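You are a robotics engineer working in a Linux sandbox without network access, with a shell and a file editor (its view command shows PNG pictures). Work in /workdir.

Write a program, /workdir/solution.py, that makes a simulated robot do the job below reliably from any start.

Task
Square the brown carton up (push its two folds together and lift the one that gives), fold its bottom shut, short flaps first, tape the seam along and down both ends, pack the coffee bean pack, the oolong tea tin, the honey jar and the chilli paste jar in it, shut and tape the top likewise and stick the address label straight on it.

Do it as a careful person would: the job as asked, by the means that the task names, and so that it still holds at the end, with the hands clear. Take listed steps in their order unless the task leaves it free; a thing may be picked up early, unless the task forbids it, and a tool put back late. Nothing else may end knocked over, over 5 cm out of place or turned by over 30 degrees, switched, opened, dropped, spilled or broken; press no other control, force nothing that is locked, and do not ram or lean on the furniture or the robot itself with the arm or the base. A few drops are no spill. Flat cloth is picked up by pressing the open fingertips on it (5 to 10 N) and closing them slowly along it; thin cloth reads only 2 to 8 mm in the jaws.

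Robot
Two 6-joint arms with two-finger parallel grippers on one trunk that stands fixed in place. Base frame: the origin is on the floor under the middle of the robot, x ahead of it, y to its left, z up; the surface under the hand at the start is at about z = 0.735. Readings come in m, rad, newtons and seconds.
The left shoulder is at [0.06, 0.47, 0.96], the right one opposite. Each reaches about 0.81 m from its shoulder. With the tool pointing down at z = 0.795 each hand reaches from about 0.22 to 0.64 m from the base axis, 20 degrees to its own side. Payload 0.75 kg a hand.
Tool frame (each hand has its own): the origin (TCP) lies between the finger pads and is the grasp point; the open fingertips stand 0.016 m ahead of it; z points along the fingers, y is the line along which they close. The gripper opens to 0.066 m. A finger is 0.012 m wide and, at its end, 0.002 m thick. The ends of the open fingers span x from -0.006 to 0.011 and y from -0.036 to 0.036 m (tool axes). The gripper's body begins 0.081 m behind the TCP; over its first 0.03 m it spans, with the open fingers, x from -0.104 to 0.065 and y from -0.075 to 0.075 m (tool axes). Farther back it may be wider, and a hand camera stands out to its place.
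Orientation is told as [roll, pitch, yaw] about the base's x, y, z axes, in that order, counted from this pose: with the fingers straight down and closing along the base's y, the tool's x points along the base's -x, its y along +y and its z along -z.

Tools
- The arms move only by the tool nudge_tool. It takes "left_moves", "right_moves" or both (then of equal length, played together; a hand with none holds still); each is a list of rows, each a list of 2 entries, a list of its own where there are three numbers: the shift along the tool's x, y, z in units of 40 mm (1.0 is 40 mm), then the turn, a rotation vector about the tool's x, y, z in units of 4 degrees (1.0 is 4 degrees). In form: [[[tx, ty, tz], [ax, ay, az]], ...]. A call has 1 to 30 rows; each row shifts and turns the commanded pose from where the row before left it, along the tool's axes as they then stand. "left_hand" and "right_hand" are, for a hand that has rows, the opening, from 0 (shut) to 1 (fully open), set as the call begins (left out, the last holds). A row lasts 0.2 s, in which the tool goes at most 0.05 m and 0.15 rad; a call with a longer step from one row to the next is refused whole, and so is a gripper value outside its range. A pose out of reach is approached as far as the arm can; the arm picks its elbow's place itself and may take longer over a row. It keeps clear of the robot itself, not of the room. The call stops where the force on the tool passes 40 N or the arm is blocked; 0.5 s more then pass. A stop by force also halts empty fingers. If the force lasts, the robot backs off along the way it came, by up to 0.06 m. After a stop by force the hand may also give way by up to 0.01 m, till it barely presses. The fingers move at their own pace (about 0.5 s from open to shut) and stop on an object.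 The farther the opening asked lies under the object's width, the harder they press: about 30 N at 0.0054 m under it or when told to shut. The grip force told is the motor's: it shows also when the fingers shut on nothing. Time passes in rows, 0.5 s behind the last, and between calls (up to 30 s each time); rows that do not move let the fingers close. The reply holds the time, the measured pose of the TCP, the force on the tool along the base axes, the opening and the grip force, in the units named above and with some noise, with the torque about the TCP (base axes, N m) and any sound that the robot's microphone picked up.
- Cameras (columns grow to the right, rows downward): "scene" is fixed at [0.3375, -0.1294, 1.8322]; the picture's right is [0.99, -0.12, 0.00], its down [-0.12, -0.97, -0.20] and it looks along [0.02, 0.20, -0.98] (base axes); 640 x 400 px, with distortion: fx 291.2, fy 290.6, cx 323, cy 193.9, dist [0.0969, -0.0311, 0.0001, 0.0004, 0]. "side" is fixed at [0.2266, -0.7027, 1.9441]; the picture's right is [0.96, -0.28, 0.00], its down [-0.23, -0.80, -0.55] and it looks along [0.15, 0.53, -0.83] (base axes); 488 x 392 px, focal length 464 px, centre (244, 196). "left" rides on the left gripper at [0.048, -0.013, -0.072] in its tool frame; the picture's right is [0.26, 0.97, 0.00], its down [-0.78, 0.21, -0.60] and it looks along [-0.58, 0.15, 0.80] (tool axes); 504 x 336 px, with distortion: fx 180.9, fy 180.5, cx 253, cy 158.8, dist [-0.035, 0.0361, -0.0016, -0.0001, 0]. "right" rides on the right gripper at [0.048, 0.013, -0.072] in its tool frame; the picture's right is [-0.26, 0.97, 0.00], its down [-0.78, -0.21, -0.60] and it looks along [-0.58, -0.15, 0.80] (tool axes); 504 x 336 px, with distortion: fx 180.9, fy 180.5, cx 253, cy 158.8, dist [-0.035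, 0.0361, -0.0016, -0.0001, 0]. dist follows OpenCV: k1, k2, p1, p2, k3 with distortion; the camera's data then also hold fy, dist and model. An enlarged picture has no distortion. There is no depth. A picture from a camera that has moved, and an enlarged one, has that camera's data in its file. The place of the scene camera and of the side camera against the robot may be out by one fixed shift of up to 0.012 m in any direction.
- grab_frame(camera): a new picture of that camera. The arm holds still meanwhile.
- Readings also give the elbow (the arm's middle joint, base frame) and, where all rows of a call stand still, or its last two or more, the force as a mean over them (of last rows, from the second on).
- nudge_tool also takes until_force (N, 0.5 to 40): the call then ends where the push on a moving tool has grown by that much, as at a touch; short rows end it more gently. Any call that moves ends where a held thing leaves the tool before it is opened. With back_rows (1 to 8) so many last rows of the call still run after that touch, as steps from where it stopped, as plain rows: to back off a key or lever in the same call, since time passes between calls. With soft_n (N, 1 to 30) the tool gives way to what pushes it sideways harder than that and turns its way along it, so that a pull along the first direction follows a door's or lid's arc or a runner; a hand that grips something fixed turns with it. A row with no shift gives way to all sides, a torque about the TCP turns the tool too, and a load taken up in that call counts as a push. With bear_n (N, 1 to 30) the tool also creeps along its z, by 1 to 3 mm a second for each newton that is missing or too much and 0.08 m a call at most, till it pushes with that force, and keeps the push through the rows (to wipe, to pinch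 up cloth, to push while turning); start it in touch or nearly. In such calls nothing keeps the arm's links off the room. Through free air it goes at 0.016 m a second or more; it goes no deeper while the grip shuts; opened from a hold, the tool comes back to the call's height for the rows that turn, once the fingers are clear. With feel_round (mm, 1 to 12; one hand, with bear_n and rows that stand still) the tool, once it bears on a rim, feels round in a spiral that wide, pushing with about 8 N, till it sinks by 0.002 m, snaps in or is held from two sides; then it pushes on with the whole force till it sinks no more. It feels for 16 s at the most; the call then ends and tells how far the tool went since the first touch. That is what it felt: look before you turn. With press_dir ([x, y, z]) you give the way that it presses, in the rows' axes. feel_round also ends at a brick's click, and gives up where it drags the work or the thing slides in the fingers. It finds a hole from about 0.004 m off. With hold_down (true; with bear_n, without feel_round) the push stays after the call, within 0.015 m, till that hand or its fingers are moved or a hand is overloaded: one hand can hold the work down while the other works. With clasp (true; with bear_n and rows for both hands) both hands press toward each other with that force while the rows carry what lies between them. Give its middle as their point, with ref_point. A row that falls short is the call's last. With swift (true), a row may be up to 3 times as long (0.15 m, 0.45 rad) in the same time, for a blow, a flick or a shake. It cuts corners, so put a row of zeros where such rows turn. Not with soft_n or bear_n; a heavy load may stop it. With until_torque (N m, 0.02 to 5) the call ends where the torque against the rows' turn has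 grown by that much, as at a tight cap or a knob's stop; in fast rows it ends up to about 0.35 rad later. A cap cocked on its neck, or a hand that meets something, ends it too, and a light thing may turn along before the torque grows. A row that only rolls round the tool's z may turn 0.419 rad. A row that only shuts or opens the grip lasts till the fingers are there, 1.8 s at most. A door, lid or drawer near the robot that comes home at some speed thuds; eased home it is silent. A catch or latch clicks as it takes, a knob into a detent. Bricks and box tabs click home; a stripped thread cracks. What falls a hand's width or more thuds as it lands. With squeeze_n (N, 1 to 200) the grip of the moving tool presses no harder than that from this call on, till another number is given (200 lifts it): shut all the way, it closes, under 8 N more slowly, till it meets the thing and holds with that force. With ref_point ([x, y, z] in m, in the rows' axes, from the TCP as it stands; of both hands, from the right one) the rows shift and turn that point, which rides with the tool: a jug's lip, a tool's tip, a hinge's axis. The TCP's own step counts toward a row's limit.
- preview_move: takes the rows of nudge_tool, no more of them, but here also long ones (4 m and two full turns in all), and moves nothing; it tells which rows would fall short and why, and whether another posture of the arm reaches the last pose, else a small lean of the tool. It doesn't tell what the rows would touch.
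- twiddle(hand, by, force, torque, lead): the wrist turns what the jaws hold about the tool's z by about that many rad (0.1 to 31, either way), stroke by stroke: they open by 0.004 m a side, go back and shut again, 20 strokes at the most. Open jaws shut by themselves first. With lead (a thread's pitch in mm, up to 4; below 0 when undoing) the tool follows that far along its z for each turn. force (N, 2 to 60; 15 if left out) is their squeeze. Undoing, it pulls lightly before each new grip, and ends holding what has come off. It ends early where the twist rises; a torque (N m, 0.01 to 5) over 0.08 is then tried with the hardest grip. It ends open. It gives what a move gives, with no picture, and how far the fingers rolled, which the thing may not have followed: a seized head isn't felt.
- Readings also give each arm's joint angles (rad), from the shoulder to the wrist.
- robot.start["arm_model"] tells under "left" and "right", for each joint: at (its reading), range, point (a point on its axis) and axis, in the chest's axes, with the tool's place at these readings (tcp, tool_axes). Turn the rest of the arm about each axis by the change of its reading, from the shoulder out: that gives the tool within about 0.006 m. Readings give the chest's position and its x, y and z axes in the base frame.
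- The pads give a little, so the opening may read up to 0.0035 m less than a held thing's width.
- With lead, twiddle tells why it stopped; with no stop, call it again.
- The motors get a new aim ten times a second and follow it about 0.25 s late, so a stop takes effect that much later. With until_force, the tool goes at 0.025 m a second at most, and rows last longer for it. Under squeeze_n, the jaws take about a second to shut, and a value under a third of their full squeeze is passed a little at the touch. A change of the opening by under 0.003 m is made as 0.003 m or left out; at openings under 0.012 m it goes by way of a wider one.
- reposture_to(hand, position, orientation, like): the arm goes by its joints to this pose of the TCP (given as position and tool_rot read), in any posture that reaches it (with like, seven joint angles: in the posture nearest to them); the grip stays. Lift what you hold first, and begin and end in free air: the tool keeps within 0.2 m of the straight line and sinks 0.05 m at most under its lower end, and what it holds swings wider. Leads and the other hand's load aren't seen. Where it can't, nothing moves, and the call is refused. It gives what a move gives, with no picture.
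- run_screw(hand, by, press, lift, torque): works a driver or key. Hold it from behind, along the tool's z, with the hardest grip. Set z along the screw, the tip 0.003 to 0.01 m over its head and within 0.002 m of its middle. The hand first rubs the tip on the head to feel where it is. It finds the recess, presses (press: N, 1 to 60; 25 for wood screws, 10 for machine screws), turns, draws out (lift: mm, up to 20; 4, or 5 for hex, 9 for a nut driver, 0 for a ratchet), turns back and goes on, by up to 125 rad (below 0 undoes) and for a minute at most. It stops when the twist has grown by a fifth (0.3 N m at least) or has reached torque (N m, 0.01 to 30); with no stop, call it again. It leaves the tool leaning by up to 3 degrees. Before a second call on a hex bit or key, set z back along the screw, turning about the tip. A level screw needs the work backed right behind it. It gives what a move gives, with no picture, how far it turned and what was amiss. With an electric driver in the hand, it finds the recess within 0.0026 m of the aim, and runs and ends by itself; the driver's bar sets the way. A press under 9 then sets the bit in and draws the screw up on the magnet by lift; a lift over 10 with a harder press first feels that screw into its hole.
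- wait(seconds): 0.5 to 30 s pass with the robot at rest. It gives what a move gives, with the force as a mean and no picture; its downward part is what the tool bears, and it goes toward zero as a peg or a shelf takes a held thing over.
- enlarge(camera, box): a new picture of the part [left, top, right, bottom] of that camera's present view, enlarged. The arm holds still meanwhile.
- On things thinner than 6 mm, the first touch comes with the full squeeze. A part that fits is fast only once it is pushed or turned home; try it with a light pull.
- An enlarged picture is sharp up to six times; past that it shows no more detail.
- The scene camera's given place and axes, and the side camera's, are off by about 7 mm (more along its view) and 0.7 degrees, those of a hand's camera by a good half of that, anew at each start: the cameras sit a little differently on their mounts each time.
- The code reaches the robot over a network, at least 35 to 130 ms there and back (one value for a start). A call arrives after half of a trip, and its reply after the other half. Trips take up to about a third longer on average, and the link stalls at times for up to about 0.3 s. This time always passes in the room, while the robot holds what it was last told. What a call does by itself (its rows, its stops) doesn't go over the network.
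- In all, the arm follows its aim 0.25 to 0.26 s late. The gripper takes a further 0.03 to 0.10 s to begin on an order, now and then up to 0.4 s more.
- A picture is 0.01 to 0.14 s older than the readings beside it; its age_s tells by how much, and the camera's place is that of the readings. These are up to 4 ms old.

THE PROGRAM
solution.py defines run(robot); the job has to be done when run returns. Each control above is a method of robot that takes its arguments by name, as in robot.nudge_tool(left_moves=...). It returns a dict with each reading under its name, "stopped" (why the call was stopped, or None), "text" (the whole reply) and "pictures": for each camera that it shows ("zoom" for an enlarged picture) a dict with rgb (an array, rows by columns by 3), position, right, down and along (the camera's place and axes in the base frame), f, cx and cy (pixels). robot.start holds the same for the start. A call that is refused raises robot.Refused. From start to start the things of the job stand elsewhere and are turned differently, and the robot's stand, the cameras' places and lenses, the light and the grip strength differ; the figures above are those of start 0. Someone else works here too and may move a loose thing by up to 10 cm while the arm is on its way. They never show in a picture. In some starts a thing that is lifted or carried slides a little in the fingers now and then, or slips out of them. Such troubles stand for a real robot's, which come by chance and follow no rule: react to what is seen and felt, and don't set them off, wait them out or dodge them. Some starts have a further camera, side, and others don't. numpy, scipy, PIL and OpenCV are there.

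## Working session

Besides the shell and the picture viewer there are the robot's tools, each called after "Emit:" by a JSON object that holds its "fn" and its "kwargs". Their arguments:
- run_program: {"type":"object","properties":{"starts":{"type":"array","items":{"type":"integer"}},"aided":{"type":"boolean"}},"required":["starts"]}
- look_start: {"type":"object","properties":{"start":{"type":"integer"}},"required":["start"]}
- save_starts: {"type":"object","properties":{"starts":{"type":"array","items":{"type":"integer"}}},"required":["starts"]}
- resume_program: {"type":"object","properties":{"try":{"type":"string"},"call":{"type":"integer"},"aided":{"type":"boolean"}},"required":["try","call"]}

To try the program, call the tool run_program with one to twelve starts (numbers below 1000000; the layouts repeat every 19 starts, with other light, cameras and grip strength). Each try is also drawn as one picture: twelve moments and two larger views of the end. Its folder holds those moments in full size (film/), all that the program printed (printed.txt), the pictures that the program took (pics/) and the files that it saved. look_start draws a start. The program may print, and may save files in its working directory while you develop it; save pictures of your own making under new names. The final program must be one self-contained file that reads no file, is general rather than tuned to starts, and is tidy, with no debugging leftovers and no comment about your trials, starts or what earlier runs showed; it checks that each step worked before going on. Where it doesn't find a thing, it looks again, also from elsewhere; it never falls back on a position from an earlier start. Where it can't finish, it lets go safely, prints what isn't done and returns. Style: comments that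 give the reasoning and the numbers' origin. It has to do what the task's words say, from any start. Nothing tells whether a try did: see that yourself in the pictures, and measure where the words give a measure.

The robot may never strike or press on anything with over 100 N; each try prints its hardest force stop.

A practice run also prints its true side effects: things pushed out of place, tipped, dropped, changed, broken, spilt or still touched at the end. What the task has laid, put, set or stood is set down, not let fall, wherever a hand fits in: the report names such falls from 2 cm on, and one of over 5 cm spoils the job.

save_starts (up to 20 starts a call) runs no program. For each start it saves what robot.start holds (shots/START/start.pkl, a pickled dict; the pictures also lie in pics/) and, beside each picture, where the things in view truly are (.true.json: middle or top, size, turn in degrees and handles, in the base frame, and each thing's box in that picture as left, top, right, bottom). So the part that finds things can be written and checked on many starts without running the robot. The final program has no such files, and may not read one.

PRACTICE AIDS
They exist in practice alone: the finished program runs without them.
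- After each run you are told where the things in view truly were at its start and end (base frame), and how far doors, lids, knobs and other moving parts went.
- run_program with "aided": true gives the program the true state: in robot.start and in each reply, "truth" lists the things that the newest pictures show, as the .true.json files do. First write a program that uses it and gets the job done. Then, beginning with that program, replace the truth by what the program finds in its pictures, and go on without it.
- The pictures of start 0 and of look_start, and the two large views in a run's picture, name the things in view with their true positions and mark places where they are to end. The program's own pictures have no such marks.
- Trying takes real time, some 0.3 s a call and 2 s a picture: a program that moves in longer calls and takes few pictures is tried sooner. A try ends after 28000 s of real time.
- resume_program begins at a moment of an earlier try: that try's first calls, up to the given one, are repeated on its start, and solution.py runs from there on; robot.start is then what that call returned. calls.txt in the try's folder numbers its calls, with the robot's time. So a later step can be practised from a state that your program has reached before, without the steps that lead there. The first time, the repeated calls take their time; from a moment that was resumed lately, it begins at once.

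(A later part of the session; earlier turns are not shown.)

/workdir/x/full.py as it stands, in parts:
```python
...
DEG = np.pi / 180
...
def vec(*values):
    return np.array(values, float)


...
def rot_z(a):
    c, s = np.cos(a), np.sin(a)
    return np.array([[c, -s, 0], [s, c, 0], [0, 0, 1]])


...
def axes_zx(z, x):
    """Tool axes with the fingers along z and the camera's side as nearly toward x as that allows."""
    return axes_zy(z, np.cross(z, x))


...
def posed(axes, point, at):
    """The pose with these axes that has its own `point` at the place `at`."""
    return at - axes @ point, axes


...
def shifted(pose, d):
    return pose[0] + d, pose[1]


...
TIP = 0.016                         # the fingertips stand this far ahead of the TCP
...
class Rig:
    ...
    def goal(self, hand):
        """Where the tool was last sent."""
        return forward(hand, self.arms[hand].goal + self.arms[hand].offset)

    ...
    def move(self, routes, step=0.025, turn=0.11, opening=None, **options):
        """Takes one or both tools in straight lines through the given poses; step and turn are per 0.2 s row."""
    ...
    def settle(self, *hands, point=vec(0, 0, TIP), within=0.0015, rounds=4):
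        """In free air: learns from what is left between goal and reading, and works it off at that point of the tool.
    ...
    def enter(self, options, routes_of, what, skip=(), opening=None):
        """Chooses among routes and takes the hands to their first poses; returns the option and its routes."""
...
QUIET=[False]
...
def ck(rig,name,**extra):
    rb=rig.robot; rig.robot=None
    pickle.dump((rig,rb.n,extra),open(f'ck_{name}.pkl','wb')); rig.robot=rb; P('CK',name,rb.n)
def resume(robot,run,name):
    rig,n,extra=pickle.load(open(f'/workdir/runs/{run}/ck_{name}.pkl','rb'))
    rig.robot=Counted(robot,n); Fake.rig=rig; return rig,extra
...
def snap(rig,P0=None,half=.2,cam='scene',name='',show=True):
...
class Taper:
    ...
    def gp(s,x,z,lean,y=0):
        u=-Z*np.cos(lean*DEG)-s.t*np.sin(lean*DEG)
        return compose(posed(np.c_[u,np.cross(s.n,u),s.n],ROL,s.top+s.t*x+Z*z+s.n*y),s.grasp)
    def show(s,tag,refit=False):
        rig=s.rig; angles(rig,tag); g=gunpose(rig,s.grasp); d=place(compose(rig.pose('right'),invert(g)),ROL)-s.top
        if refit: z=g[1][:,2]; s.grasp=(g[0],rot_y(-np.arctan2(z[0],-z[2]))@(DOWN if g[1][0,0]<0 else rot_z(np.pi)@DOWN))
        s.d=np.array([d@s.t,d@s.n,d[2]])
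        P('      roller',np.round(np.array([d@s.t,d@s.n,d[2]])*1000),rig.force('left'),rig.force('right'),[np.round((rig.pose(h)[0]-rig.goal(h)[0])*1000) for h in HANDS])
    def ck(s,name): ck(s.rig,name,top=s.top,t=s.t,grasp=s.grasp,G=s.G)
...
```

```bash
cd /workdir && cat src/a_math.py src/b_rig.py; cat build.py L dry
```

```text
import cv2
import numpy as np
from scipy.optimize import least_squares
from scipy.spatial.transform import Rotation

# ------------------------------------------------------------------ geometry
# A pose is a pair (position, rotation matrix); the matrix's columns are the frame's axes in the base frame.

X, Y, Z = np.eye(3)
DEG = np.pi / 180
TABLE = 0.735                       # height of the table top, as the task gives it
DOWN = np.diag([-1.0, 1.0, -1.0])   # the tool's axes at roll = pitch = yaw = 0


class Trouble(Exception):
    """A step cannot go on; the text says why."""


def vec(*values):
    return np.array(values, float)


def norm(v):
    return float(np.linalg.norm(v))


def unit(v):
    return np.asarray(v, float) / norm(v)


def rot_x(a):
    c, s = np.cos(a), np.sin(a)
    return np.array([[1, 0, 0], [0, c, -s], [0, s, c]])


def rot_y(a):
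    c, s = np.cos(a), np.sin(a)
    return np.array([[c, 0, s], [0, 1, 0], [-s, 0, c]])


def rot_z(a):
    c, s = np.cos(a), np.sin(a)
    return np.array([[c, -s, 0], [s, c, 0], [0, 0, 1]])


def rot(v):
    """Rotation matrix of a rotation vector."""
    return cv2.Rodrigues(np.asarray(v, float))[0]


def rotvec(m):
    return Rotation.from_matrix(m).as_rotvec()


def wrap(a, period=2 * np.pi):
    return (a + period / 2) % period - period / 2


def heading(v):
    return float(np.arctan2(v[1], v[0]))


def axes_zy(z, y):
    """Tool axes with the fingers along z and closing as nearly along y as that allows."""
    z = unit(z)
    y = unit(y - z * (y @ z))
    return np.c_[np.cross(y, z), y, z]


def axes_zx(z, x):
    """Tool axes with the fingers along z and the camera's side as nearly toward x as that allows."""
    return axes_zy(z, np.cross(z, x))


def compose(a, b):
    return a[0] + a[1] @ b[0], a[1] @ b[1]


def place(pose, point):
    """Where a point that is given in a pose's frame lies."""
    return pose[0] + pose[1] @ point


def posed(axes, point, at):
    """The pose with these axes that has its own `point` at the place `at`."""
    return at - axes @ point, axes


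def invert(a):
    return -a[1].T @ a[0], a[1].T


def between(a, b, t):
    return a[0] + (b[0] - a[0]) * t, a[1] @ rot(rotvec(a[1].T @ b[1]) * t)


def shifted(pose, d):
    return pose[0] + d, pose[1]


# ---------------------------------------------------------------- kinematics
# Link lengths, shoulder places and joint ranges are those of robot.start["arm_model"]. Its third joint is fixed and
# left out, and the left arm's yaw and roll joints count the other way round.

HANDS = ("left", "right")
SIGN = {"left": -1, "right": 1}
SHOULDER = {"left": vec(0.06, 0.47, 0.96), "right": vec(0.06, -0.47, 0.96)}
UPPER_ARM, UPPER_ARM_CRANK = np.hypot(0.3, 0.06), np.arctan2(0.06, 0.3)
FOREARM, WRIST_TO_TCP = 0.3, 0.2
JOINT_LOW = vec(-3.054, -1.815, 0.035, -3.054, -1.832, -3.054)
JOINT_HIGH = vec(3.054, 1.221, 3.106, 3.054, 2.199, 3.054)
FLANGE = np.array([[0, 0, 1.0], [0, 1, 0], [-1, 0, 0]])
TIP = 0.016                         # the fingertips stand this far ahead of the TCP


def other_hand(hand):
    return "right" if hand == "left" else "left"


def links(hand, q):
    """Elbow, wrist centre and tool pose at the joint angles q."""
    s = SIGN[hand]
    base = rot_z(s * q[0])
    elbow = SHOULDER[hand] + base @ vec(np.sin(q[1] + UPPER_ARM_CRANK), 0, np.cos(q[1] + UPPER_ARM_CRANK)) * UPPER_ARM
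    fore = base @ rot_y(q[1] + q[2] - np.pi / 2)
    wrist = elbow + fore[:, 0] * FOREARM
    tool = fore @ rot_x(s * q[3]) @ rot_y(q[4]) @ rot_x(s * q[5]) @ FLANGE
    return elbow, wrist, (wrist + tool[:, 2] * WRIST_TO_TCP, tool)


def forward(hand, q):
    return links(hand, q)[2]


def postures(hand, pose):
    """The two elbow-up sets of joint angles that give the pose (wrist bent either way); none if out of reach."""
    s = SIGN[hand]
    w = pose[0] - pose[1][:, 2] * WRIST_TO_TCP - SHOULDER[hand]
    d = norm(w)
    if not 0.05 < d < UPPER_ARM + FOREARM - 1e-4:
        return []
    yaw = heading(w)
    lift = np.arctan2(np.hypot(w[0], w[1]), w[2]) - np.arccos((UPPER_ARM**2 + d * d - FOREARM**2) / (2 * UPPER_ARM * d))
    bend = np.pi - np.arccos((UPPER_ARM**2 + FOREARM**2 - d * d) / (2 * UPPER_ARM * FOREARM))
    m = (rot_z(yaw) @ rot_y(lift + bend - np.pi / 2)).T @ pose[1] @ FLANGE.T
    return [vec(s * yaw, lift - UPPER_ARM_CRANK, bend + UPPER_ARM_CRANK, s * np.arctan2(k * m[1, 0], -k * m[2, 0]),
                k * np.arccos(np.clip(m[0, 0], -1, 1)), s * np.arctan2(k * m[0, 1], k * m[0, 2])) for k in (1, -1)]


def slack(q):
    """How far (rad) a posture is from the joints' ends, the stretched elbow and the straight (singular) wrist."""
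    return float(min((q - JOINT_LOW).min(), (JOINT_HIGH - q).min(), q[2] - 0.36, abs(q[4]) - 0.1))


# -------------------------------------------------------------------- motion

# The soft joints come to rest short of their command: by their friction, against the way they last moved, and by
# their sag. Both are added to the command beforehand. The figures are command minus reading in free moves; at the
# shoulder they grow with the lever (m) on which the arm's weight hangs.
FRICTION = vec(0.15, 0.5, 0.4, 0.1, 0.2, 0.1) * DEG
SAG = vec(0, 0, 0.2, 0, 0, 0) * DEG
FRICTION_PER_LEVER = vec(0, 1.4, 0, 0, 0, 0) * DEG
SAG_PER_LEVER = vec(0, 2.2, 0, 0, 0, 0) * DEG
MAX_OPENING = 0.066


# For planning, a hand is a set of balls [x, y, z, radius] in tool axes, after the task's figures and the hand cameras'
# pictures: one finger (counted from its pad), then the rail, the two camera housings, the motor and the wrist.
FINGER_BALLS = np.array([[0, 0.002, 0.012, 0.005], [0, 0.004, 0, 0.008], [0, 0.009, -0.02, 0.014],
                         [0, 0.014, -0.045, 0.02], [0, 0.016, -0.065, 0.022]])
HAND_BALLS = np.array([[0, y, -0.088, 0.026] for y in (-0.054, -0.018, 0.018, 0.054)] + [
    [0.05, 0, -0.08, 0.022], [-0.045, 0, -0.115, 0.025], [-0.082, 0, -0.125, 0.032],
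    [0, 0, -0.125, 0.04], [0, 0, -0.165, 0.036], [0, 0, -0.2, 0.04]])
NO_BALLS = np.zeros((0, 4))


def balls_at(pose, balls):
    return np.c_[pose[0] + balls[:, :3] @ pose[1].T, balls[:, 3]]


def ball_gap(a, b):
    return float((np.linalg.norm(a[:, None, :3] - b[None, :, :3], axis=2) - a[:, None, 3] - b[None, :, 3]).min())


class Room:
    """The things to keep clear of, as boxes (pose, half sizes) by name."""

    def __init__(self):
        self.boxes = {}
        self.put("table", vec(0.6, 0, TABLE - 0.2), np.eye(3), vec(0.8, 1.5, 0.2))
        self.put("platform", vec(-0.08, 0, 0.8), np.eye(3), vec(0.25, 0.7, 0.08))       # the plate that bears the arms
        self.put("mast", vec(-0.2, 0, 1.2), np.eye(3), vec(0.1, 0.2, 0.5))

    def put(self, name, centre, axes, half):
        self.boxes[name] = centre, axes, half

    def gaps(self, balls, skip=()):
        """For balls of any array shape: the distance of each from the nearest box."""
        out = np.inf
        for name, (centre, axes, half) in self.boxes.items():
            if name not in skip:
                d = np.abs((balls[..., :3] - centre) @ axes) - half
                out = np.minimum(out, np.linalg.norm(np.maximum(d, 0), axis=-1) + np.minimum(d.max(-1), 0))
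        return out - balls[..., 3]


class Arm:
    """What is known of one arm. True joint angles are the readings plus `offset`."""

    def __init__(self, hand, reading):
        self.hand = hand
        self.offset = np.zeros(6)
        self.mount = np.zeros(6)        # shift and turn of the hand camera on its mount, in tool axes
        self.trim = np.zeros((6, 2))    # for each joint: the bias and the friction that it shows beyond the figures
        self.doubt = np.tile(np.diag([0.4 * DEG, 0.15 * DEG]) ** 2, (6, 1, 1))     # and their covariance
        self.load = NO_BALLS            # what the hand carries
        self.restart(reading)

    def restart(self, reading):
        """At the start and after a stop the robot's commanded pose is the measured one."""
        self.goal = reading             # the joint readings that are aimed at
        self.command = forward(self.hand, reading)      # copy of the robot's commanded pose, from which its rows count
        self.way = np.zeros(6)          # -1..1 for each joint: the side of its friction that it leans on
        self.doubt[:, 0, 0] += (0.3 * DEG) ** 2

    def aim(self, q):
        """Makes q the goal and returns the pose to command for it."""
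        self.way = np.clip(self.way + np.clip((q - self.goal) / (0.06 * DEG), -1, 1), -1, 1)
        self.doubt[:, 0, 0] += (0.07 * DEG) ** 2 * np.abs(q - self.goal).max() / DEG / 3
        self.goal = q
        elbow, wrist, (tcp, _) = links(self.hand, q)
        lever = (0.5 * elbow + 0.5 * wrist + 0.25 * tcp - 1.25 * SHOULDER[self.hand]) @ rot_z(SIGN[self.hand] * q[0])[:, 0]
        friction = FRICTION + FRICTION_PER_LEVER * lever + self.trim[:, 1]
        return forward(self.hand, q + friction * self.way - SAG - SAG_PER_LEVER * lever + self.trim[:, 0])

    def learn(self, reading, before):
        """A Kalman step on the trim, from the joints that were sliding in a free move or fell short of their goal."""
        for j, miss in enumerate(np.clip(self.goal - reading, -1.5 * DEG, 1.5 * DEG)):
            way = self.way[j]
            if abs(way) == 1 and (miss * way > 0 or (reading[j] - before[j]) * way > 0.2 * DEG):
                seen = self.doubt[j] @ vec(1, way)
                gain = seen / (seen @ vec(1, way) + (0.12 * DEG) ** 2)
                self.trim[j] += gain * miss
                self.doubt[j] += np.diag([(0.08 * DEG) ** 2, 0]) - np.outer(gain, seen)

    def solve(self, pose, near):
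        """Joint readings for a true pose, in the posture nearest to `near`; None if there is none."""
        found = [q - self.offset for q in postures(self.hand, pose)]
        return min(found, key=lambda q: np.abs(q - near).sum()) if found else None

    def track(self, poses, start):
        """Joint readings along closely spaced poses; None where the arm cannot follow them without a jump."""
        out = []
        for pose in poses:
            q = self.solve(pose, start)
            if q is None or slack(q) < 0.04 or np.abs(q - start).max() > 0.7:
                return None
            out.append(q)
            start = q
        return out

    def balls(self, q, opening):
        """Hand, load and forearm at the joint readings q."""
        elbow, wrist, tool = links(self.hand, q + self.offset)
        finger = FINGER_BALLS + vec(0, opening / 2, 0, 0)
        forearm = [[*(wrist + (elbow - wrist) * t), 0.04] for t in (0.2, 0.4, 0.6, 0.8, 1.0)]
        return np.r_[balls_at(tool, np.r_[finger, finger * vec(1, -1, 1, 1), HAND_BALLS, self.load]), forearm]


class Rig:
    """Moves both arms in true coordinates and keeps the newest readings."""

    def __init__(self, robot):
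        self.robot = robot
        self.room = Room()
        self.reading = robot.start
        self.arms = {hand: Arm(hand, self.joints(hand)) for hand in HANDS}
        self.before = {hand: self.joints(hand) for hand in HANDS}      # the joints before the last call

    def joints(self, hand):
        """The joint readings, made to agree with the TCP's position, which is read five times as finely."""
        q = np.delete(vec(*self.reading[hand + "_joint angles"]), 2)
        near = [p for p in postures(hand, (vec(*self.reading[hand + "_position"]), forward(hand, q)[1]))
                if np.abs(p - q).max() < 2 * DEG]
        return near[0] if near else q

    def pose(self, hand):
        """Where the tool truly is."""
        return forward(hand, self.joints(hand) + self.arms[hand].offset)

    def goal(self, hand):
        """Where the tool was last sent."""
        return forward(hand, self.arms[hand].goal + self.arms[hand].offset)

    def width(self, hand):
        return self.reading[hand + "_width"]

    def force(self, hand):
        return vec(*self.reading[hand + "_ft_force"])

    def send(self, commands, opening=None, **options):
        """Plays commanded poses as rows, 30 to a call. Returns False if the robot stopped or fell short."""
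        commands = self.sample(commands, 0.048, 0.145, {hand: self.arms[hand].command for hand in commands})
        count = len(next(iter(commands.values())))
        for first in range(0, count, 30):
            call = dict(options)
            for hand, poses in commands.items():
                arm, rows = self.arms[hand], []
                for pose in poses[first:first + 30]:
                    shift, turn = compose(invert(arm.command), pose)
                    rows.append([(shift / 0.04).tolist(), (rotvec(turn) / (4 * DEG)).tolist()])
                    arm.command = pose
                call[hand + "_moves"] = rows
                if opening and hand in opening:
                    call[hand + "_hand"] = float(np.clip(opening[hand] / MAX_OPENING, 0, 1))
            self.before.update({hand: self.joints(hand) for hand in commands})
            self.reading = self.robot.nudge_tool(**call)
            log_move(self, commands)  # DEV
            if self.reading["stopped"] or "out of reach" in self.reading["text"]:
                for hand in commands:
                    self.arms[hand].restart(self.joints(hand))
                return False
        return True

    def follow(self, tracks, opening=None, **options):
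        """Plays tracks of joint readings."""
        return self.send({hand: [self.arms[hand].aim(q) for q in track] for hand, track in tracks.items()},
                         opening, **options)

    def sample(self, routes, step, turn, starts=None):
        """Cuts routes (lists of poses, equally long for both hands) into steps that the hands take together."""
        out = {hand: [starts[hand] if starts else self.goal(hand)] for hand in routes}
        for i in range(len(next(iter(routes.values())))):
            legs = {hand: (out[hand][-1], route[i]) for hand, route in routes.items()}
            n = int(np.ceil(max(max(norm(b[0] - a[0]) / step, norm(rotvec(a[1].T @ b[1])) / turn, 0.5)
                                for a, b in legs.values())))
            for hand, (a, b) in legs.items():
                out[hand] += [between(a, b, (k + 1) / n) for k in range(n)]
        return {hand: poses[1:] for hand, poses in out.items()}

    def plan(self, hand, route, step=0.03, turn=0.15):
        """The track of joint readings along a route, in the wrist posture that leaves the most slack; or None."""
        arm = self.arms[hand]
        poses = route[:1] + self.sample({hand: route[1:]}, step, turn, {hand: route[0]})[hand]
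        tracks = [arm.track(poses, q - arm.offset) for q in postures(hand, route[0])]
        return max((t for t in tracks if t), key=lambda t: min(map(slack, t)), default=None)

    def move(self, routes, step=0.025, turn=0.11, opening=None, **options):
        """Takes one or both tools in straight lines through the given poses; step and turn are per 0.2 s row."""
        routes = {hand: route if isinstance(route, list) else [route] for hand, route in routes.items()}
        tracks = {}
        for hand, poses in self.sample(routes, step, turn).items():
            tracks[hand] = self.arms[hand].track(poses, self.arms[hand].goal)
            if tracks[hand] is None:
                raise Trouble(f"the {hand} arm cannot reach along the way it needs")
        return self.follow(tracks, opening, **options)

    def miss(self, hand, point=vec(0, 0, TIP)):
        """From where that point of the tool was sent to where it is."""
        return place(self.pose(hand), point) - place(self.goal(hand), point)

    def settle(self, *hands, point=vec(0, 0, TIP), within=0.0015, rounds=4):
        """In free air: learns from what is left between goal and reading, and works it off at that point of the tool.

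        A hand that still misses by 4 mm leans on something. What it has learnt is then dropped, and False returned."""
        trims = {hand: self.arms[hand].trim.copy() for hand in hands}
        for left in range(rounds, -1, -1):
            tracks = {}
            for hand in hands:
                arm, q = self.arms[hand], self.joints(hand)
                arm.learn(q, self.before[hand])
                self.before[hand] = q
                if left and np.abs(self.miss(hand, point)).max() > within:
                    miss = arm.goal - q
                    arm.way = np.where(np.abs(miss) > 0.07 * DEG, np.sign(miss), 0.5 * arm.way)
                    tracks[hand] = [arm.goal] * 2
            if not tracks or not self.follow(tracks):
                break
            hands = tuple(tracks)
        held = [hand for hand in trims if norm(self.miss(hand, point)) > 0.004]
        for hand in held:
            self.arms[hand].trim = trims[hand]
        return not held

    def grip(self, opening, rows=3, **options):
        """Sets the openings (m) while the arms stand still."""
        return self.send({hand: [self.arms[hand].command] * rows for hand in opening}, opening, **options)

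    def swing(self, hand, q):
        """Goes by the joints to the joint readings q; for large turns and changes of posture in free air."""
        arm = self.arms[hand]
        arm.way = np.sign(q - arm.goal)
        arm.command = arm.aim(q)
        self.before[hand] = self.joints(hand)
        self.reading = self.robot.reposture_to(
            hand=hand, position=arm.command[0].tolist(), like=np.insert(q, 2, 0.0).tolist(),
            orientation=Rotation.from_matrix(arm.command[1] @ DOWN).as_euler("xyz").tolist())
        log_move(self, [hand])  # DEV
        if self.reading["stopped"]:
            arm.restart(self.joints(hand))
            raise Trouble(f"the {hand} arm met something on its way")

    # ------------------------------------------------------------ planning

    def gaps(self, hand, track, skip=(), opening=None):
        """For each posture of a track: how far the arm is from the room's things and, unless skipped, the other arm."""
        opening = self.width(hand) if opening is None else opening
        balls = np.array([self.arms[hand].balls(q, opening) for q in track])
        gaps = self.room.gaps(balls, skip).min(axis=1)
        other = other_hand(hand)
        if other not in skip:
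            there = self.arms[other].balls(self.arms[other].goal, self.width(other))
            gaps = np.minimum(gaps, [ball_gap(b, there) for b in balls])
        return gaps

    def merit(self, hand, route, skip=(), opening=None):
        """(merit, track) of a route. 1 is 0.3 rad of slack and 15 mm of room or more; under 0 it does not work."""
        track = self.plan(hand, route)
        if track is None:
            return -9.0, None
        return min(min(map(slack, track)) / 0.3, self.gaps(hand, track, skip, opening).min() / 0.015, 1.0), track

    def choose(self, options, routes_of, what, skip=(), opening=None):
        """The first option whose routes ({hand: poses}) have full merit, else the best; with its routes and tracks."""
        best = 0.0, None
        for option in options:
            routes, tracks, worst = routes_of(option), {}, 1.0
            for hand, route in routes.items():
                if worst > best[0]:
                    merit, tracks[hand] = self.merit(hand, route, tuple(skip) + tuple(routes), opening)
                    worst = min(worst, merit)
            if worst > best[0]:
                best = worst, (option, routes, tracks)
            if worst == 1.0:
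                break
        log_choice(what, best)  # DEV
        if best[1] is None:
            raise Trouble(f"there is no room or reach to {what}")
        return best[1]

    def travel(self, hand, q, skip=()):
        """Takes a hand through free air to the joint readings q: straight if it can, else by the joints and round."""
        arm = self.arms[hand]
        start, end = self.goal(hand), forward(hand, q + arm.offset)
        ends = self.gaps(hand, [arm.goal, q], skip)

        def margin(track):
            # 30 mm of room are wanted, less near an end that has less itself.
            at = np.array([forward(hand, p + arm.offset)[0] for p in track])
            wanted = np.minimum(0.03, np.minimum(ends[0] + 0.3 * np.linalg.norm(at - start[0], axis=1),
                                                 ends[1] + 0.3 * np.linalg.norm(at - end[0], axis=1)))
            return (self.gaps(hand, track, skip) - wanted).min()

        line = arm.track(self.sample({hand: [end]}, 0.035, 0.12)[hand], arm.goal)
        if line and np.abs(line[-1] - q).max() < 0.01 and min(map(slack, line)) > min(0.2, slack(q), slack(arm.goal)) - 0.02 \
                and margin(line) > -0.004:
            self.follow({hand: line})
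            return
        best = -0.02, None
        for stops in self.detours(hand, q):
            legs = zip([arm.goal] + stops, stops)
            value = margin([p for a, b in legs for p in np.linspace(a, b, int(np.abs(b - a).max() / 0.07) + 2)])
            if value > best[0]:
                best = value, stops
            if value > -0.004:
                break
        if best[1] is None:
            raise Trouble(f"the {hand} arm finds no free way")
        for stop in best[1]:
            self.swing(hand, stop)

    def detours(self, hand, q):
        """Lists of stops that end at q, the short ones first: none, then over the start, over the end and over both."""
        arm = self.arms[hand]

        def over(p):
            pose = forward(hand, p + arm.offset)
            home = unit((SHOULDER[hand] - pose[0]) * vec(1, 1, 0))
            found = [arm.solve(shifted(pose, Z * up + home * back), p)
                     for up, back in ((0.08, 0), (0.08, 0.08), (0.16, 0.05), (0.16, 0.15), (0.25, 0.15), (0.04, 0.2))]
            return [f for f in found if f is not None and slack(f) > 0.04]

        first, last = over(arm.goal), over(q)
        ways = [[q]] + [[p, q] for p in first + last] + [[a, b, q] for a in first for b in last]
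        return sorted(ways, key=lambda way: len(way) + np.abs(np.diff([arm.goal] + way, axis=0))[:, :3].sum())

    def enter(self, options, routes_of, what, skip=(), opening=None):
        """Chooses among routes and takes the hands to their first poses; returns the option and its routes."""
        option, routes, tracks = self.choose(options, routes_of, what, skip, opening)
        if opening is not None and any(abs(self.width(hand) - opening) > 0.004 for hand in routes):
            self.grip({hand: opening for hand in routes}, rows=1)
        for hand, track in tracks.items():
            self.travel(hand, track[0])
        return option, routes
#!/usr/bin/env python3
"""build.py            -> final solution.py (no DEV lines)
   build.py exp.py     -> x/full.py (sources+devtools) and solution.py = experiment importing it"""
import sys,glob,re
src=''.join(open(f).read() for f in sorted(glob.glob('/workdir/src/*.py')))
open('/workdir/x/full.py','w').write(src+'\n'+open('/workdir/x/devtools.py').read())
if len(sys.argv)>1:
    if sys.argv[1]!='-': open('/workdir/solution.py','w').write("import sys; sys.path.insert(0,'/workdir/x')\nfrom full import *\n"+open(sys.argv[1]).read())
else:
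    open('/workdir/solution.py','w').write(''.join(l for l in src.splitlines(True) if not l.rstrip().endswith('# DEV')))
#!/bin/bash
# L [cols] [width] : show log of the newest run and montage its snaps to v/m.png
d=${D:-$(ls -d /workdir/runs/* | tail -1)}; echo $d; grep -E "${G:-.}" $d/log.txt | tail -${N:-60} | cut -c1-${C:-210}; tail -4 $d/printed.txt | cut -c1-300
rm -f /workdir/v/m.png; ls $d/s[0-9]*.png >/dev/null 2>&1 && python3 /workdir/mont.py /workdir/v/m.png ${1:-3} ${2:-480} $d/s[0-9]*.png
#!/bin/bash
# dry START : kinematic dry run of solution.py
mkdir -p /tmp/dry; cd /tmp/dry; rm -f *; DRY=1 python3 -c "
import runpy,sys; sys.path.insert(0,'/workdir/x'); import full
f=full.Fake($1); runpy.run_path('/workdir/solution.py')['run'](f); print('dry ok, rows',f.rows)" 2>&1 | tail -${2:-4}
```

```bash
cd /workdir && ls runs/069_start7/ && cat runs/069_start7/solution.py 2>/dev/null | tail -30; cat x/e_tape2.py; D=runs/069_start7 G='roller|!!|CHOICE' C=150 ./L | tail -32
```

```text
calls.txt
ck_on.pkl
film
film.png
log.txt
pics
printed.txt
s00_.json
s00_.png
s01_.json
s01_.png
s02_.json
s02_.png
s03_.json
s03_.png
s04_.json
s04_.png
s05_.json
s05_.png
s06_.json
s06_.png
s07_.json
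s07_.png
s08_.json
s08_.png
solution.py
import sys; sys.path.insert(0,'/workdir/x')
from full import *
import full
def run(robot):
    rig,ex=resume(robot,'067_start7','top'); QUIET[0]=True; k=Taper(rig,ex); gp=k.gp; top=k.top; t=k.t; n=k.n; r=.012; e=.1135+r; T=vec(0,0,TIP)
    def heard(): return 'heard' in rig.reading['text']
    rig.move({'left':shifted(rig.goal('left'),Z*.06)},step=.01)
    def hold(o):
        d=-rot_z(o[0]*DEG)@(-n); H=posed(axes_zx(d*np.cos(o[1]*DEG)-Z*np.sin(o[1]*DEG),-Z),T,top-t*.03-n*.05)
        return {'left':[shifted(H,Z*.06),H]}
    o,R=rig.enter([(a,el) for a in (0,15,30) for el in (45,55)],hold,'hold',skip=('carton',),opening=0); rig.settle('left')
    rig.move({'left':shifted(R['left'][1],-Z*.025)},step=.008)
    for lam in (70,55,40,25):
        rig.move({'right':[gp(.058,r+.02,lam)]},step=.015,turn=.08); rig.settle('right',rounds=2); snap(rig,top,.2,show=False); k.show(f'lam {lam}',True)
        rig.move({'right':gp(.058,r-.018-lam*.0003,lam)},step=.005); h=heard(); snap(rig,top+t*.05,.14,'side',show=False); k.show('pressed')
        if h: break
        rig.move({'right':[gp(.058,r+.02,lam)]})
    k.ck('on')
    rig.move({'right':[gp(.10,r-.025,max(lam,40))]},step=.005,turn=.05); snap(rig,top+t*.08,.14,'side',show=False); k.show('.1')
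    for x,z in ((.125,-.005),(.135,-.02),(.115,-.025),(.10,-.025),(.10,-.045)):
        rig.move({'right':[gp(x,z,55)]},step=.005,turn=.05); snap(rig,top+t*.08,.14,'side',show=False); k.show(f'corner {x} {z}')
    rig.move({'right':[gp(.16,-.04,55),gp(.16,.05,55)]},step=.008); snap(rig,top+t*.08,.14,'side',show=False); k.show('off')
import full
DRY=bool(os.environ.get('DRY'))
def run(robot):
    rig,ex=resume(robot,'057_start7','shut'); QUIET[0]=True; tr=devroom(rig,7); W=.066; T=vec(0,0,TIP); r=.012
    def box(c,a):
        B=(c,rot_z(a*DEG)) if DRY else boxpose(rig); t=unit(-B[1][:,0]*vec(1,1,0)); rig.room.put('carton',B[0],np.c_[t,np.cross(Z,t),Z],vec(.115,.08,.125))
        return B[0]+Z*.051,t,np.cross(Z,t)
    rig.move({'left':shifted(rig.goal('left'),Z*.09-rig.goal('left')[1][:,2]*.02)},step=.012); snap(rig,vec(.42,.07,.9),.2,show=False)
    L,t,n=box(vec(.416,.076,.861),-31)
    def push(s,a,el=50):
        m=n*s; at=L+m*.0768+(Z*np.cos(a*DEG)-m*np.sin(a*DEG))*.052+(m*np.cos(a*DEG)+Z*np.sin(a*DEG))*.003
        return posed(axes_zx(-m*np.cos(el*DEG)-Z*np.sin(el*DEG),-Z),T,at)
    S={'left':-1,'right':1}
    rig.enter([0],lambda o:{h:[shifted(push(s,30),Z*.05+n*s*.03)]+[push(s,a) for a in (30,50,70,92)] for h,s in S.items()},'push',skip=('carton',),opening=0); rig.settle(*HANDS)
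    rig.move({h:push(s,28) for h,s in S.items()},step=.012); rig.settle(*HANDS)
    rig.move({h:[push(s,a) for a in range(36,101,8)] for h,s in S.items()},step=.008)
    rig.move({h:[push(s,a) for a in (92,84,76)] for h,s in S.items()},step=.008)
    d=(vec(.362,.0,0)-L)*vec(1,1,0)
    rig.move({h:shifted(rig.goal(h),d) for h in S},step=.008); angles(rig,'dragged'); pb(rig); L=L+d
    rig.move({h:[push(s,a) for a in range(70,35,-8)] for h,s in S.items()},step=.008); rig.move({h:shifted(rig.goal(h),Z*.04+n*s*.07) for h,s in S.items()}); snap(rig,L,.2); pb(rig)
    L,t,n=box(vec(.362,.0,.861),-31); top=L*vec(1,1,0)+Z*.9155
    H=posed(axes_zx(-t*np.cos(55*DEG)-Z*np.sin(55*DEG),Z),T,top+t*.06)
    rig.enter([0],lambda o:{'left':[shifted(H,Z*.075),H]},'hold',skip=('carton',),opening=W); rig.settle('left')
    rig.move({'left':shifted(H,-Z*.010)},step=.008); snap(rig,L,.2,'side'); pb(rig); ck(rig,'shut',top=top,t=t)
    if not DRY and min(rig.robot.truth[k+' bottom flap']['now'] for k in ('front','back'))<75: return
    L,t,n=box(vec(.362,.0,.861),-31); top=L*vec(1,1,0)+Z*.9155
    rig.room.put('carton',top-Z*.09,np.c_[t,n,Z],vec(.115,.08,.09))
    g=tr['red tape gun']; Rg=rot_z(g['yaw']*DEG); G=(vec(*g['centre'])-Rg@vec(-.036,-.0095,0),Rg)
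    grasp=(vec(-.073,-.026,.004),rot_z(np.pi)@DOWN); K=compose(G,grasp)
    rig.enter([0],lambda o:{'right':[shifted(K,Z*.08),K]},'gun',skip=('red tape gun',),opening=.045); rig.settle('right')
    rig.move({'right':K},step=.012); rig.settle('right'); rig.grip({'right':0},rows=5); gunpose(rig,grasp)
    rig.move({'right':[shifted(K,Z*.03-Y*.02),shifted(K,Z*.2-Y*.03)]},step=.015); snap(rig,G[0]+Z*.15,.25,'side',show=False); grasp=gunpose(rig,grasp)
    if DRY: grasp=(grasp[0],rot_y(-20*DEG)@grasp[1])
    del rig.room.boxes['red tape gun']; ck(rig,'gun',top=top,t=t,grasp=grasp,G=G)
    def show(tag):
        angles(rig,tag); G=compose(rig.pose('right'),invert(gunpose(rig,grasp))); d=place(G,ROL)-top
        P('      roller',np.round(np.array([d@t,d@n,d[2]])*1000),rig.force('left'),rig.force('right'),[np.round((rig.pose(h)[0]-rig.goal(h)[0])*1000) for h in HANDS])
    def gp(s,z,lean):
        u=-Z*np.cos(lean*DEG)-t*np.sin(lean*DEG); w=n
        return compose(posed(np.c_[u,np.cross(w,u),w],ROL,top+t*s+Z*z),grasp)
    rig.enter([0],lambda o:{'right':[gp(-.1,.05,0),gp(-.1,r,0),gp(0,r,0)]},'tape',skip=('carton','left')); rig.settle('right',rounds=2)
    snap(rig,top,.25,show=False); grasp=gunpose(rig,grasp)
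    rig.move({'right':gp(-.098,r+.015,0)},step=.012); rig.settle('right',rounds=2); show('before'); grasp=gunpose(rig,grasp); ck(rig,'over',top=top,t=t,grasp=grasp,G=G)
    rig.move({'right':gp(-.098,r-.008,0)},step=.005); snap(rig,top-t*.07,.13,show=False); show('pressed')
    rig.move({'right':gp(-.05,r-.008,0)},step=.006); snap(rig,top-t*.07,.13,show=False); show('rolled')
    rig.move({'right':gp(0,r-.008,0)},step=.006); snap(rig,top-t*.07,.13,show=False); show('mid'); snap(rig,top-t*.07,.13,'side',show=False)
    ck(rig,'mid',top=top,t=t,grasp=grasp,G=G)
    rig.move({'right':gp(-.02,.08,0)},step=.008); snap(rig,top-t*.07,.13,show=False); show('lifted')
runs/069_start7
   CHOICE hold 1.0 (0, 45)
      roller [63. 23. 26.] [ 0.8 -0.6 21.5] [-1.3  6.6 -5.4] [array([ 3., -7., 29.]), array([-1.,  0., -5.])]
   !! ['heard: rip']
      roller [46.  9.  9.] [ 1.1 -0.6 20.8] [ 0.  -2.8  3.5] [array([ 3., -6., 29.]), array([-0.,  1.,  7.])]
      roller [89.  0.  9.] [ 0.5 -1.4 20.5] [ 1.6 -5.4 -0.2] [array([ 3., -6., 29.]), array([2., 1., 2.])]
      roller [113.  -9.   9.] [-0.2 -0.1 20.7] [-1.4  0.6 -2.8] [array([ 3., -6., 29.]), array([2., 0., 3.])]
      roller [132.  -9. -20.] [ 0.7  0.4 20.6] [ 1.7 -5.6 -3.3] [array([ 3., -6., 29.]), array([-0.,  0., -4.])]
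      roller [129. -11. -36.] [ 0.6  0.4 19.5] [-4.3  7.3 -4.8] [array([ 3., -6., 29.]), array([-8.,  3., -6.])]
      roller [129.  -7. -47.] [-0.3 -1.  19.9] [-4.4  7.9 -5.2] [array([ 3., -6., 29.]), array([-9.,  3., -5.])]
   !! ['heard: snap']
      roller [130.  -4. -66.] [ 0.5 -0.3 21.4] [-3.5  2.3 -2.1] [array([ 3., -6., 29.]), array([-7.,  1., -2.])]
      roller [180.  -0.  28.] [ 0.3 -0.6 20.5] [-0.5  1.1 -6. ] [array([ 3., -6., 29.]), array([-2.,  2., -7.])]
```

```bash
cd /workdir && cat > e1.py <<'EOF'
import full
def run(robot):
    rig,ex=resume(robot,'070_start7','wall'); QUIET[0]=True; k=Taper(rig,ex); gp=k.gp; top=k.top; t=k.t; n=k.n; r=.012; e=.1135+r; T=vec(0,0,TIP)
    def heard(): return 'heard' in rig.reading['text']
    D=.02
    rig.move({'right':gp(-e-.004,-.047,-45)},step=.008); rig.move({'right':gp(-e+D,-.047,-45)},step=.005); snap(rig,top-t*.1,.14,'side',show=False); k.show('in')
    rig.move({'right':gp(-e+D,-.004,-45)},step=.006); snap(rig,top-t*.1,.14,'side',show=False); k.show('edge')
    rig.move({'right':[gp(-e+D-.004,.004,-42),gp(-.095,r-.016,-35),gp(-.06,r-.018,-15)]},step=.005); snap(rig,top-t*.1,.14,'side',show=False); k.show('top')
    rig.move({'right':[gp(.0,r-.018,15)]},step=.007); snap(rig,top,.18,show=False); k.show('mid',True); k.ck('mid')
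    rig.move({'left':shifted(rig.goal('left'),Z*.07)},step=.01); snap(rig,top,.18,'side',show=False); k.show('left up')
    def hold(o):
        d=-rot_z(o[0]*DEG)@(-n); H=posed(axes_zx(d*np.cos(o[1]*DEG)-Z*np.sin(o[1]*DEG),-Z),T,top-t*.03-n*.05)
        return {'left':[shifted(H,Z*.06),H]}
    rig.move({'left':shifted(rig.goal('left'),Z*.03-n*.12)},step=.02)
    rig.move({'right':[gp(.06,r-.018,50)]},step=.007,turn=.06); snap(rig,top,.18,show=False); k.show('.06',True)
    o,R=rig.enter([(a,el) for a in (0,15,30) for el in (45,55)],hold,'hold',skip=('carton',),opening=0); rig.settle('left')
    rig.move({'left':shifted(R['left'][1],-Z*.02)},step=.008); k.ck('anchored'); lam=62
    rig.move({'right':[gp(.105,r-.02,lam)]},step=.006,turn=.05); snap(rig,top+t*.08,.14,'side',show=False); k.show('.105',True)
    rig.move({'right':[gp(e+.006,.004,lam),gp(e+.004,-.018,lam)]},step=.005); rig.settle('right',rounds=2); snap(rig,top+t*.08,.14,'side',show=False); k.show('round',True); y=dz=0; z=-.018
    for d in (.012,.02,.028,.036,.044):
        if not os.environ.get('DRY'): y-=.6*k.d[1]; dz-=.6*(k.d[2]-z)
        rig.move({'right':gp(e-d,z+dz,lam,y)},step=.004); h=heard(); snap(rig,top+t*.08,.14,'side',show=False); k.show(f'wall {d}')
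        if h or abs(k.d[1])>.02: break
    rig.move({'right':gp(e-d,-.047+dz,lam,y)},step=.005); snap(rig,top+t*.08,.14,'side',show=False); k.show('down'); k.ck('down')
    rig.move({'right':gp(e+.02,-.05+dz,lam,y)},step=.005); snap(rig,top+t*.08,.14,'side',show=False); k.show('off')
    rig.move({'right':gp(e+.04,-.0,lam,y)},step=.008); snap(rig,top+t*.08,.14,'side',show=False); k.show('away'); k.ck('away')
EOF
./build.py e1.py && ./dry 7 && grep -E 'CHOICE|FAIL' /tmp/dry/log.txt
```

```text
dry ok, rows 207
   CHOICE hold 1.0 (0, 45)
```

Emit:
{"fn": "resume_program", "kwargs": {"try": "070_start7", "call": 175, "aided": true}}

```text
start 7: the program ran to its end; ended at 314 s after 41 calls; force stops 0; side effects: pc carton back bottom is still touched; pc gun is still touched; picture: runs/071_start7/film.png
truly, at the start (base frame, m): brown carton middle [0.361, 0.13, 0.737], turned -91.0 degrees; coffee bean pack middle [0.369, 0.528, 0.779], turned -28.0 degrees; brown carton inside top [0.316, 0.131, 0.813], turned -91.0 degrees; oolong tea tin middle [0.449, 0.486, 0.776], turned -28.0 degrees; honey jar middle [0.327, 0.449, 0.771], turned -28.0 degrees; chilli paste jar middle [0.406, 0.406, 0.765], turned -28.0 degrees; address label middle [0.394, -0.356, 0.81], turned -90.0 degrees; label feeder middle [0.42, -0.356, 0.772], turned -90.0 degrees; red tape gun middle [0.419, -0.195, 0.764], turned 4.0 degrees; flat produce tray middle [0.388, 0.467, 0.742], turned -28.0 degrees; brown carton left bottom flap middle [0.276, 0.166, 0.743], turned to 0.0 degrees (shut 90.0, open 0.0); brown carton left wall middle [0.361, 0.165, 0.743], turned to 2.0 degrees (shut 90.0, open 0.0); brown carton front bottom flap middle [0.272, 0.131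, 0.737], turned to 0.0 degrees (shut 90.0, open 0.0)
truly, at the end (base frame, m): brown carton middle [0.306, -0.062, 0.861], turned -33.0 degrees; coffee bean pack middle [0.369, 0.528, 0.779], turned -28.0 degrees; brown carton inside top [0.348, 0.002, 0.906], turned -33.0 degrees; oolong tea tin middle [0.449, 0.486, 0.776], turned -28.0 degrees; honey jar middle [0.327, 0.449, 0.771], turned -28.0 degrees; chilli paste jar middle [0.406, 0.406, 0.765], turned -28.0 degrees; address label middle [0.394, -0.356, 0.81], turned -90.0 degrees; brown carton back bottom flap middle [0.374, 0.031, 0.912], turned to 90.2 degrees (shut 90.0, open 0.0); brown carton right bottom flap middle [0.413, -0.039, 0.908], turned to 89.9 degrees (shut 90.0, open 0.0); red tape gun middle [0.136, 0.151, 1.017], turned -34.0 degrees; brown carton back wall middle [0.395, 0.063, 0.861], turned to 92.6 degrees (shut 90.0, open 0.0); brown carton front bottom flap middle [0.327, -0.03, 0.912], turned to 90.1 degrees (shut 90.0, open 0.0); brown carton right wall middle [0.444, -0.061, 0.861], turned to 87.4 degrees (shut 90.0, open 0.0); brown carton left bottom flap middle [0.288, 0.039, 0.908], turned to 89.9 degrees (shut 90.0, open 0.0); brown carton left wall middle [0.257, 0.061, 0.861], turned to 87.4 degrees (shut 90.0, open 0.0); brown carton right top flap middle [0.444, -0.061, 0.777], turned to 0.2 degrees (shut 90.0, open 0.0)
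truly, parts that move: brown carton left bottom flap turns from 90 (shut) to 0 (open) degrees: 0 at the start, 0 to 90 on the way, 89.9 at the end; brown carton left wall turns from 90 (shut) to 0 (open) degrees: 2 at the start, 2 to 89.8 on the way, 87.4 at the end; brown carton front bottom flap turns from 90 (shut) to 0 (open) degrees: 0 at the start, 0 to 90.3 on the way, 90.1 at the end; brown carton back bottom flap turns from 90 (shut) to 0 (open) degrees: 87.4 at the start, 53.3 to 90.3 on the way, 90.2 at the end; brown carton back wall turns from 90 (shut) to 0 (open) degrees: 90.2 at the start, 90.2 to 92.6 on the way, 92.6 at the end; brown carton right bottom flap turns from 90 (shut) to 0 (open) degrees: 89.5 at the start, 89.5 to 90 on the way, 89.9 at the end; brown carton left top flap turns from 90 (shut) to 0 (open) degrees: -0 at the start, -0 to -0 on the way, -0 at the end; brown carton front top flap turns from 90 (shut) to 0 (open) degrees: -0.1 at the start, -0.1 to 1.9 on the way, 1.6 at the end
```

```bash
cd /workdir && G='ANG|roller|!!|GUN|CK|BOX' C=150 N=80 ./L 5 300 | sed 's/ \[(\[.*//; s/res \[.*//; s/\[array(.*\]), array/ d/'
```

```text
/workdir/runs/071_start7
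   !! ['heard: rip']
   ANG in bbf=90 bw=91 fbf=89 ftf=2 lbf=90 ltf=-0 lw=89 rbf=90
   GUN phi 26.8 at [-0.0794 -0.026  -0.0016] wobble [0.9 2. ] 
      roller [-125.    1.  -53.] [-4.6  4.7 22.9] [ 9.8 -2.9 -4.9]  d([  8., -11.,   3.])]
   !! ['heard: rip']
   ANG edge bbf=90 bw=91 fbf=89 ftf=2 lbf=90 ltf=-0 lw=89 rbf=90
   GUN phi 26.9 at [-0.0795 -0.026  -0.0023] wobble [0.9 4.2] 
      roller [-125.    3.  -18.] [-3.9  4.4 22.3] [ 4.  -2.3 -7.7]  d([ 5., -7., -0.])]
   !! ['heard: rip']
   ANG top bbf=90 bw=91 fbf=89 ftf=2 lbf=90 ltf=-0 lw=89 rbf=90
   GUN phi 25.8 at [-0.0796 -0.026  -0.0009] wobble [-5.1 11.6] 
      roller [-125.    3.  -22.] [-3.4  4.4 21.4] [10.5 -0.9 -4.4]  d([ 10., -10.,  -1.])]
   !! ['heard: rip, snap']
   ANG mid bbf=90 bw=93 fbf=90 ftf=2 lbf=90 ltf=-0 lw=87 rbf=90
   GUN phi 11.8 at [-0.0788 -0.026  -0.001 ] wobble [ 0.8 -0.7] 
      roller [ 9. 46. 14.] [-3.8  2.  19.6] [-1.2 -3.7  2.4]  d([-1., -3., 13.])]
CK mid 185
   ANG left up bbf=53 bw=93 fbf=90 lbf=90 ltf=-0 lw=87 rbf=90 rw=87
   GUN phi 11.8 at [-0.0787 -0.026  -0.0004] wobble [ 0.3 -0.7] 
      roller [ 9. 44. 14.] [-0.2  0.7 -2.9] [-0.6 -3.3  3.4]  d([-1., -2., 14.])]
   ANG .06 bbf=53 btf=0 bw=93 fbf=90 lbf=90 lw=87 rbf=90 rw=87
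   GUN phi 3.5 at [-0.0753 -0.026  -0.0005] wobble [0.8 3.8] 
      roller [53. 31. 10.] [ 2.2 -2.6 -0.2] [ 0.9 -4.5 -0.3]  d([ 1., -4.,  5.])]
CK anchored 194
   !! ['heard: rip']
   ANG .105 bbf=90 bw=93 fbf=90 lbf=90 lw=87 rbf=90 rtf=0 rw=87
   GUN phi 3.1 at [-0.0753 -0.026  -0.0008] wobble [1.2 3.9] 
      roller [93.  6.  9.] [ 1.7 -1.2 17.2] [ 1.3 -4.5  0.1]  d([ 2., -3.,  6.])]
   ANG round bbf=90 bw=93 fbf=90 lbf=90 lw=87 rbf=90 rtf=0 rw=87
   GUN phi 3.6 at [-0.075  -0.026  -0.0013] wobble [2.2 0.4] 
      roller [129.   1. -21.] [ 0.7 -0.7 18.2] [-0.8  0.1 -7. ]  d([ 1., -0., -3.])]
   ANG wall 0.012 bbf=90 bw=93 fbf=90 lbf=90 lw=87 rbf=90 rtf=0 rw=87
   GUN phi 3.8 at [-0.0754 -0.026  -0.0018] wobble [ 3.1 -3. ] 
      roller [130.   1. -29.] [ 0.5 -1.  18.9] [-3.1  6.  -5.9]  d([-7.,  2., -2.])]
   ANG wall 0.02 bbf=90 bw=93 fbf=90 lbf=90 lw=87 rbf=90 rtf=0 rw=87
   GUN phi 3.2 at [-0.0762 -0.026  -0.002 ] wobble [ 4.2 -5.6] 
      roller [129.   4. -29.] [ 1.1 -1.2 17.6] [-3.5  6.5 -5.8]  d([-8.,  2., -1.])]
   ANG wall 0.028 bbf=90 bw=93 fbf=90 lbf=90 lw=87 rbf=90 rtf=0 rw=87
   GUN phi 2.0 at [-0.0765 -0.026  -0.0028] wobble [  6.1 -10. ] 
      roller [130.   7. -32.] [ 0.9 -1.5 17.7] [-4.3  5.6 -4.8]  d([-8.,  2., -1.])]
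   ANG wall 0.036 bbf=90 bw=93 fbf=90 lbf=90 lw=87 rbf=90 rtf=0 rw=87
   GUN phi 1.6 at [-0.0768 -0.026  -0.0014] wobble [  3.  -11.8] 
      roller [129.   1. -30.] [ 1.2 -0.9 18.4] [-4.3  1.6 -6.6]  d([-8.,  2., -2.])]
   !! ['heard: rip']
   ANG wall 0.044 bbf=90 bw=93 fbf=90 lbf=90 lw=87 rbf=90 rtf=0 rw=87
   GUN phi 1.0 at [-0.0776 -0.026  -0.0025] wobble [  4.8 -15. ] 
      roller [129.   4. -28.] [ 0.8 -0.6 18.9] [-3.6  6.9 -6.5]  d([-9.,  2., -1.])]
   !! ['heard: rip']
   ANG down bbf=90 bw=93 fbf=90 lbf=90 lw=87 rbf=90 rtf=0 rw=87
   GUN phi 1.6 at [-0.0773 -0.026  -0.0016] wobble [  3.  -15.7] 
      roller [130.   0. -55.] [ 0.6 -1.  18.3] [-3.6  2.3 -2.2]  d([-8.,  2.,  1.])]
CK down 212
   ANG off bbf=90 bw=93 fbf=90 lbf=90 lw=87 rbf=90 rtf=0 rw=87
   GUN phi 1.7 at [-0.078 -0.026 -0.002] wobble [  4.3 -13.5] 
      roller [174.  -0. -53.] [-0.1 -0.5 17.6] [ 1.3 -5.2 -3.3]  d([ 0., -1., -1.])]
   ANG away bbf=90 bw=93 fbf=90 lbf=90 lw=87 rbf=90 rtf=0 rw=87
   GUN phi 1.6 at [-0.0778 -0.026  -0.0026] wobble [  5.1 -12.9] 
      roller [193.   1. -31.] [-0.6  0.2 17.5] [ 1.4 -5.  -3.5]  d([ 0., -1., -0.])]
CK away 216
```

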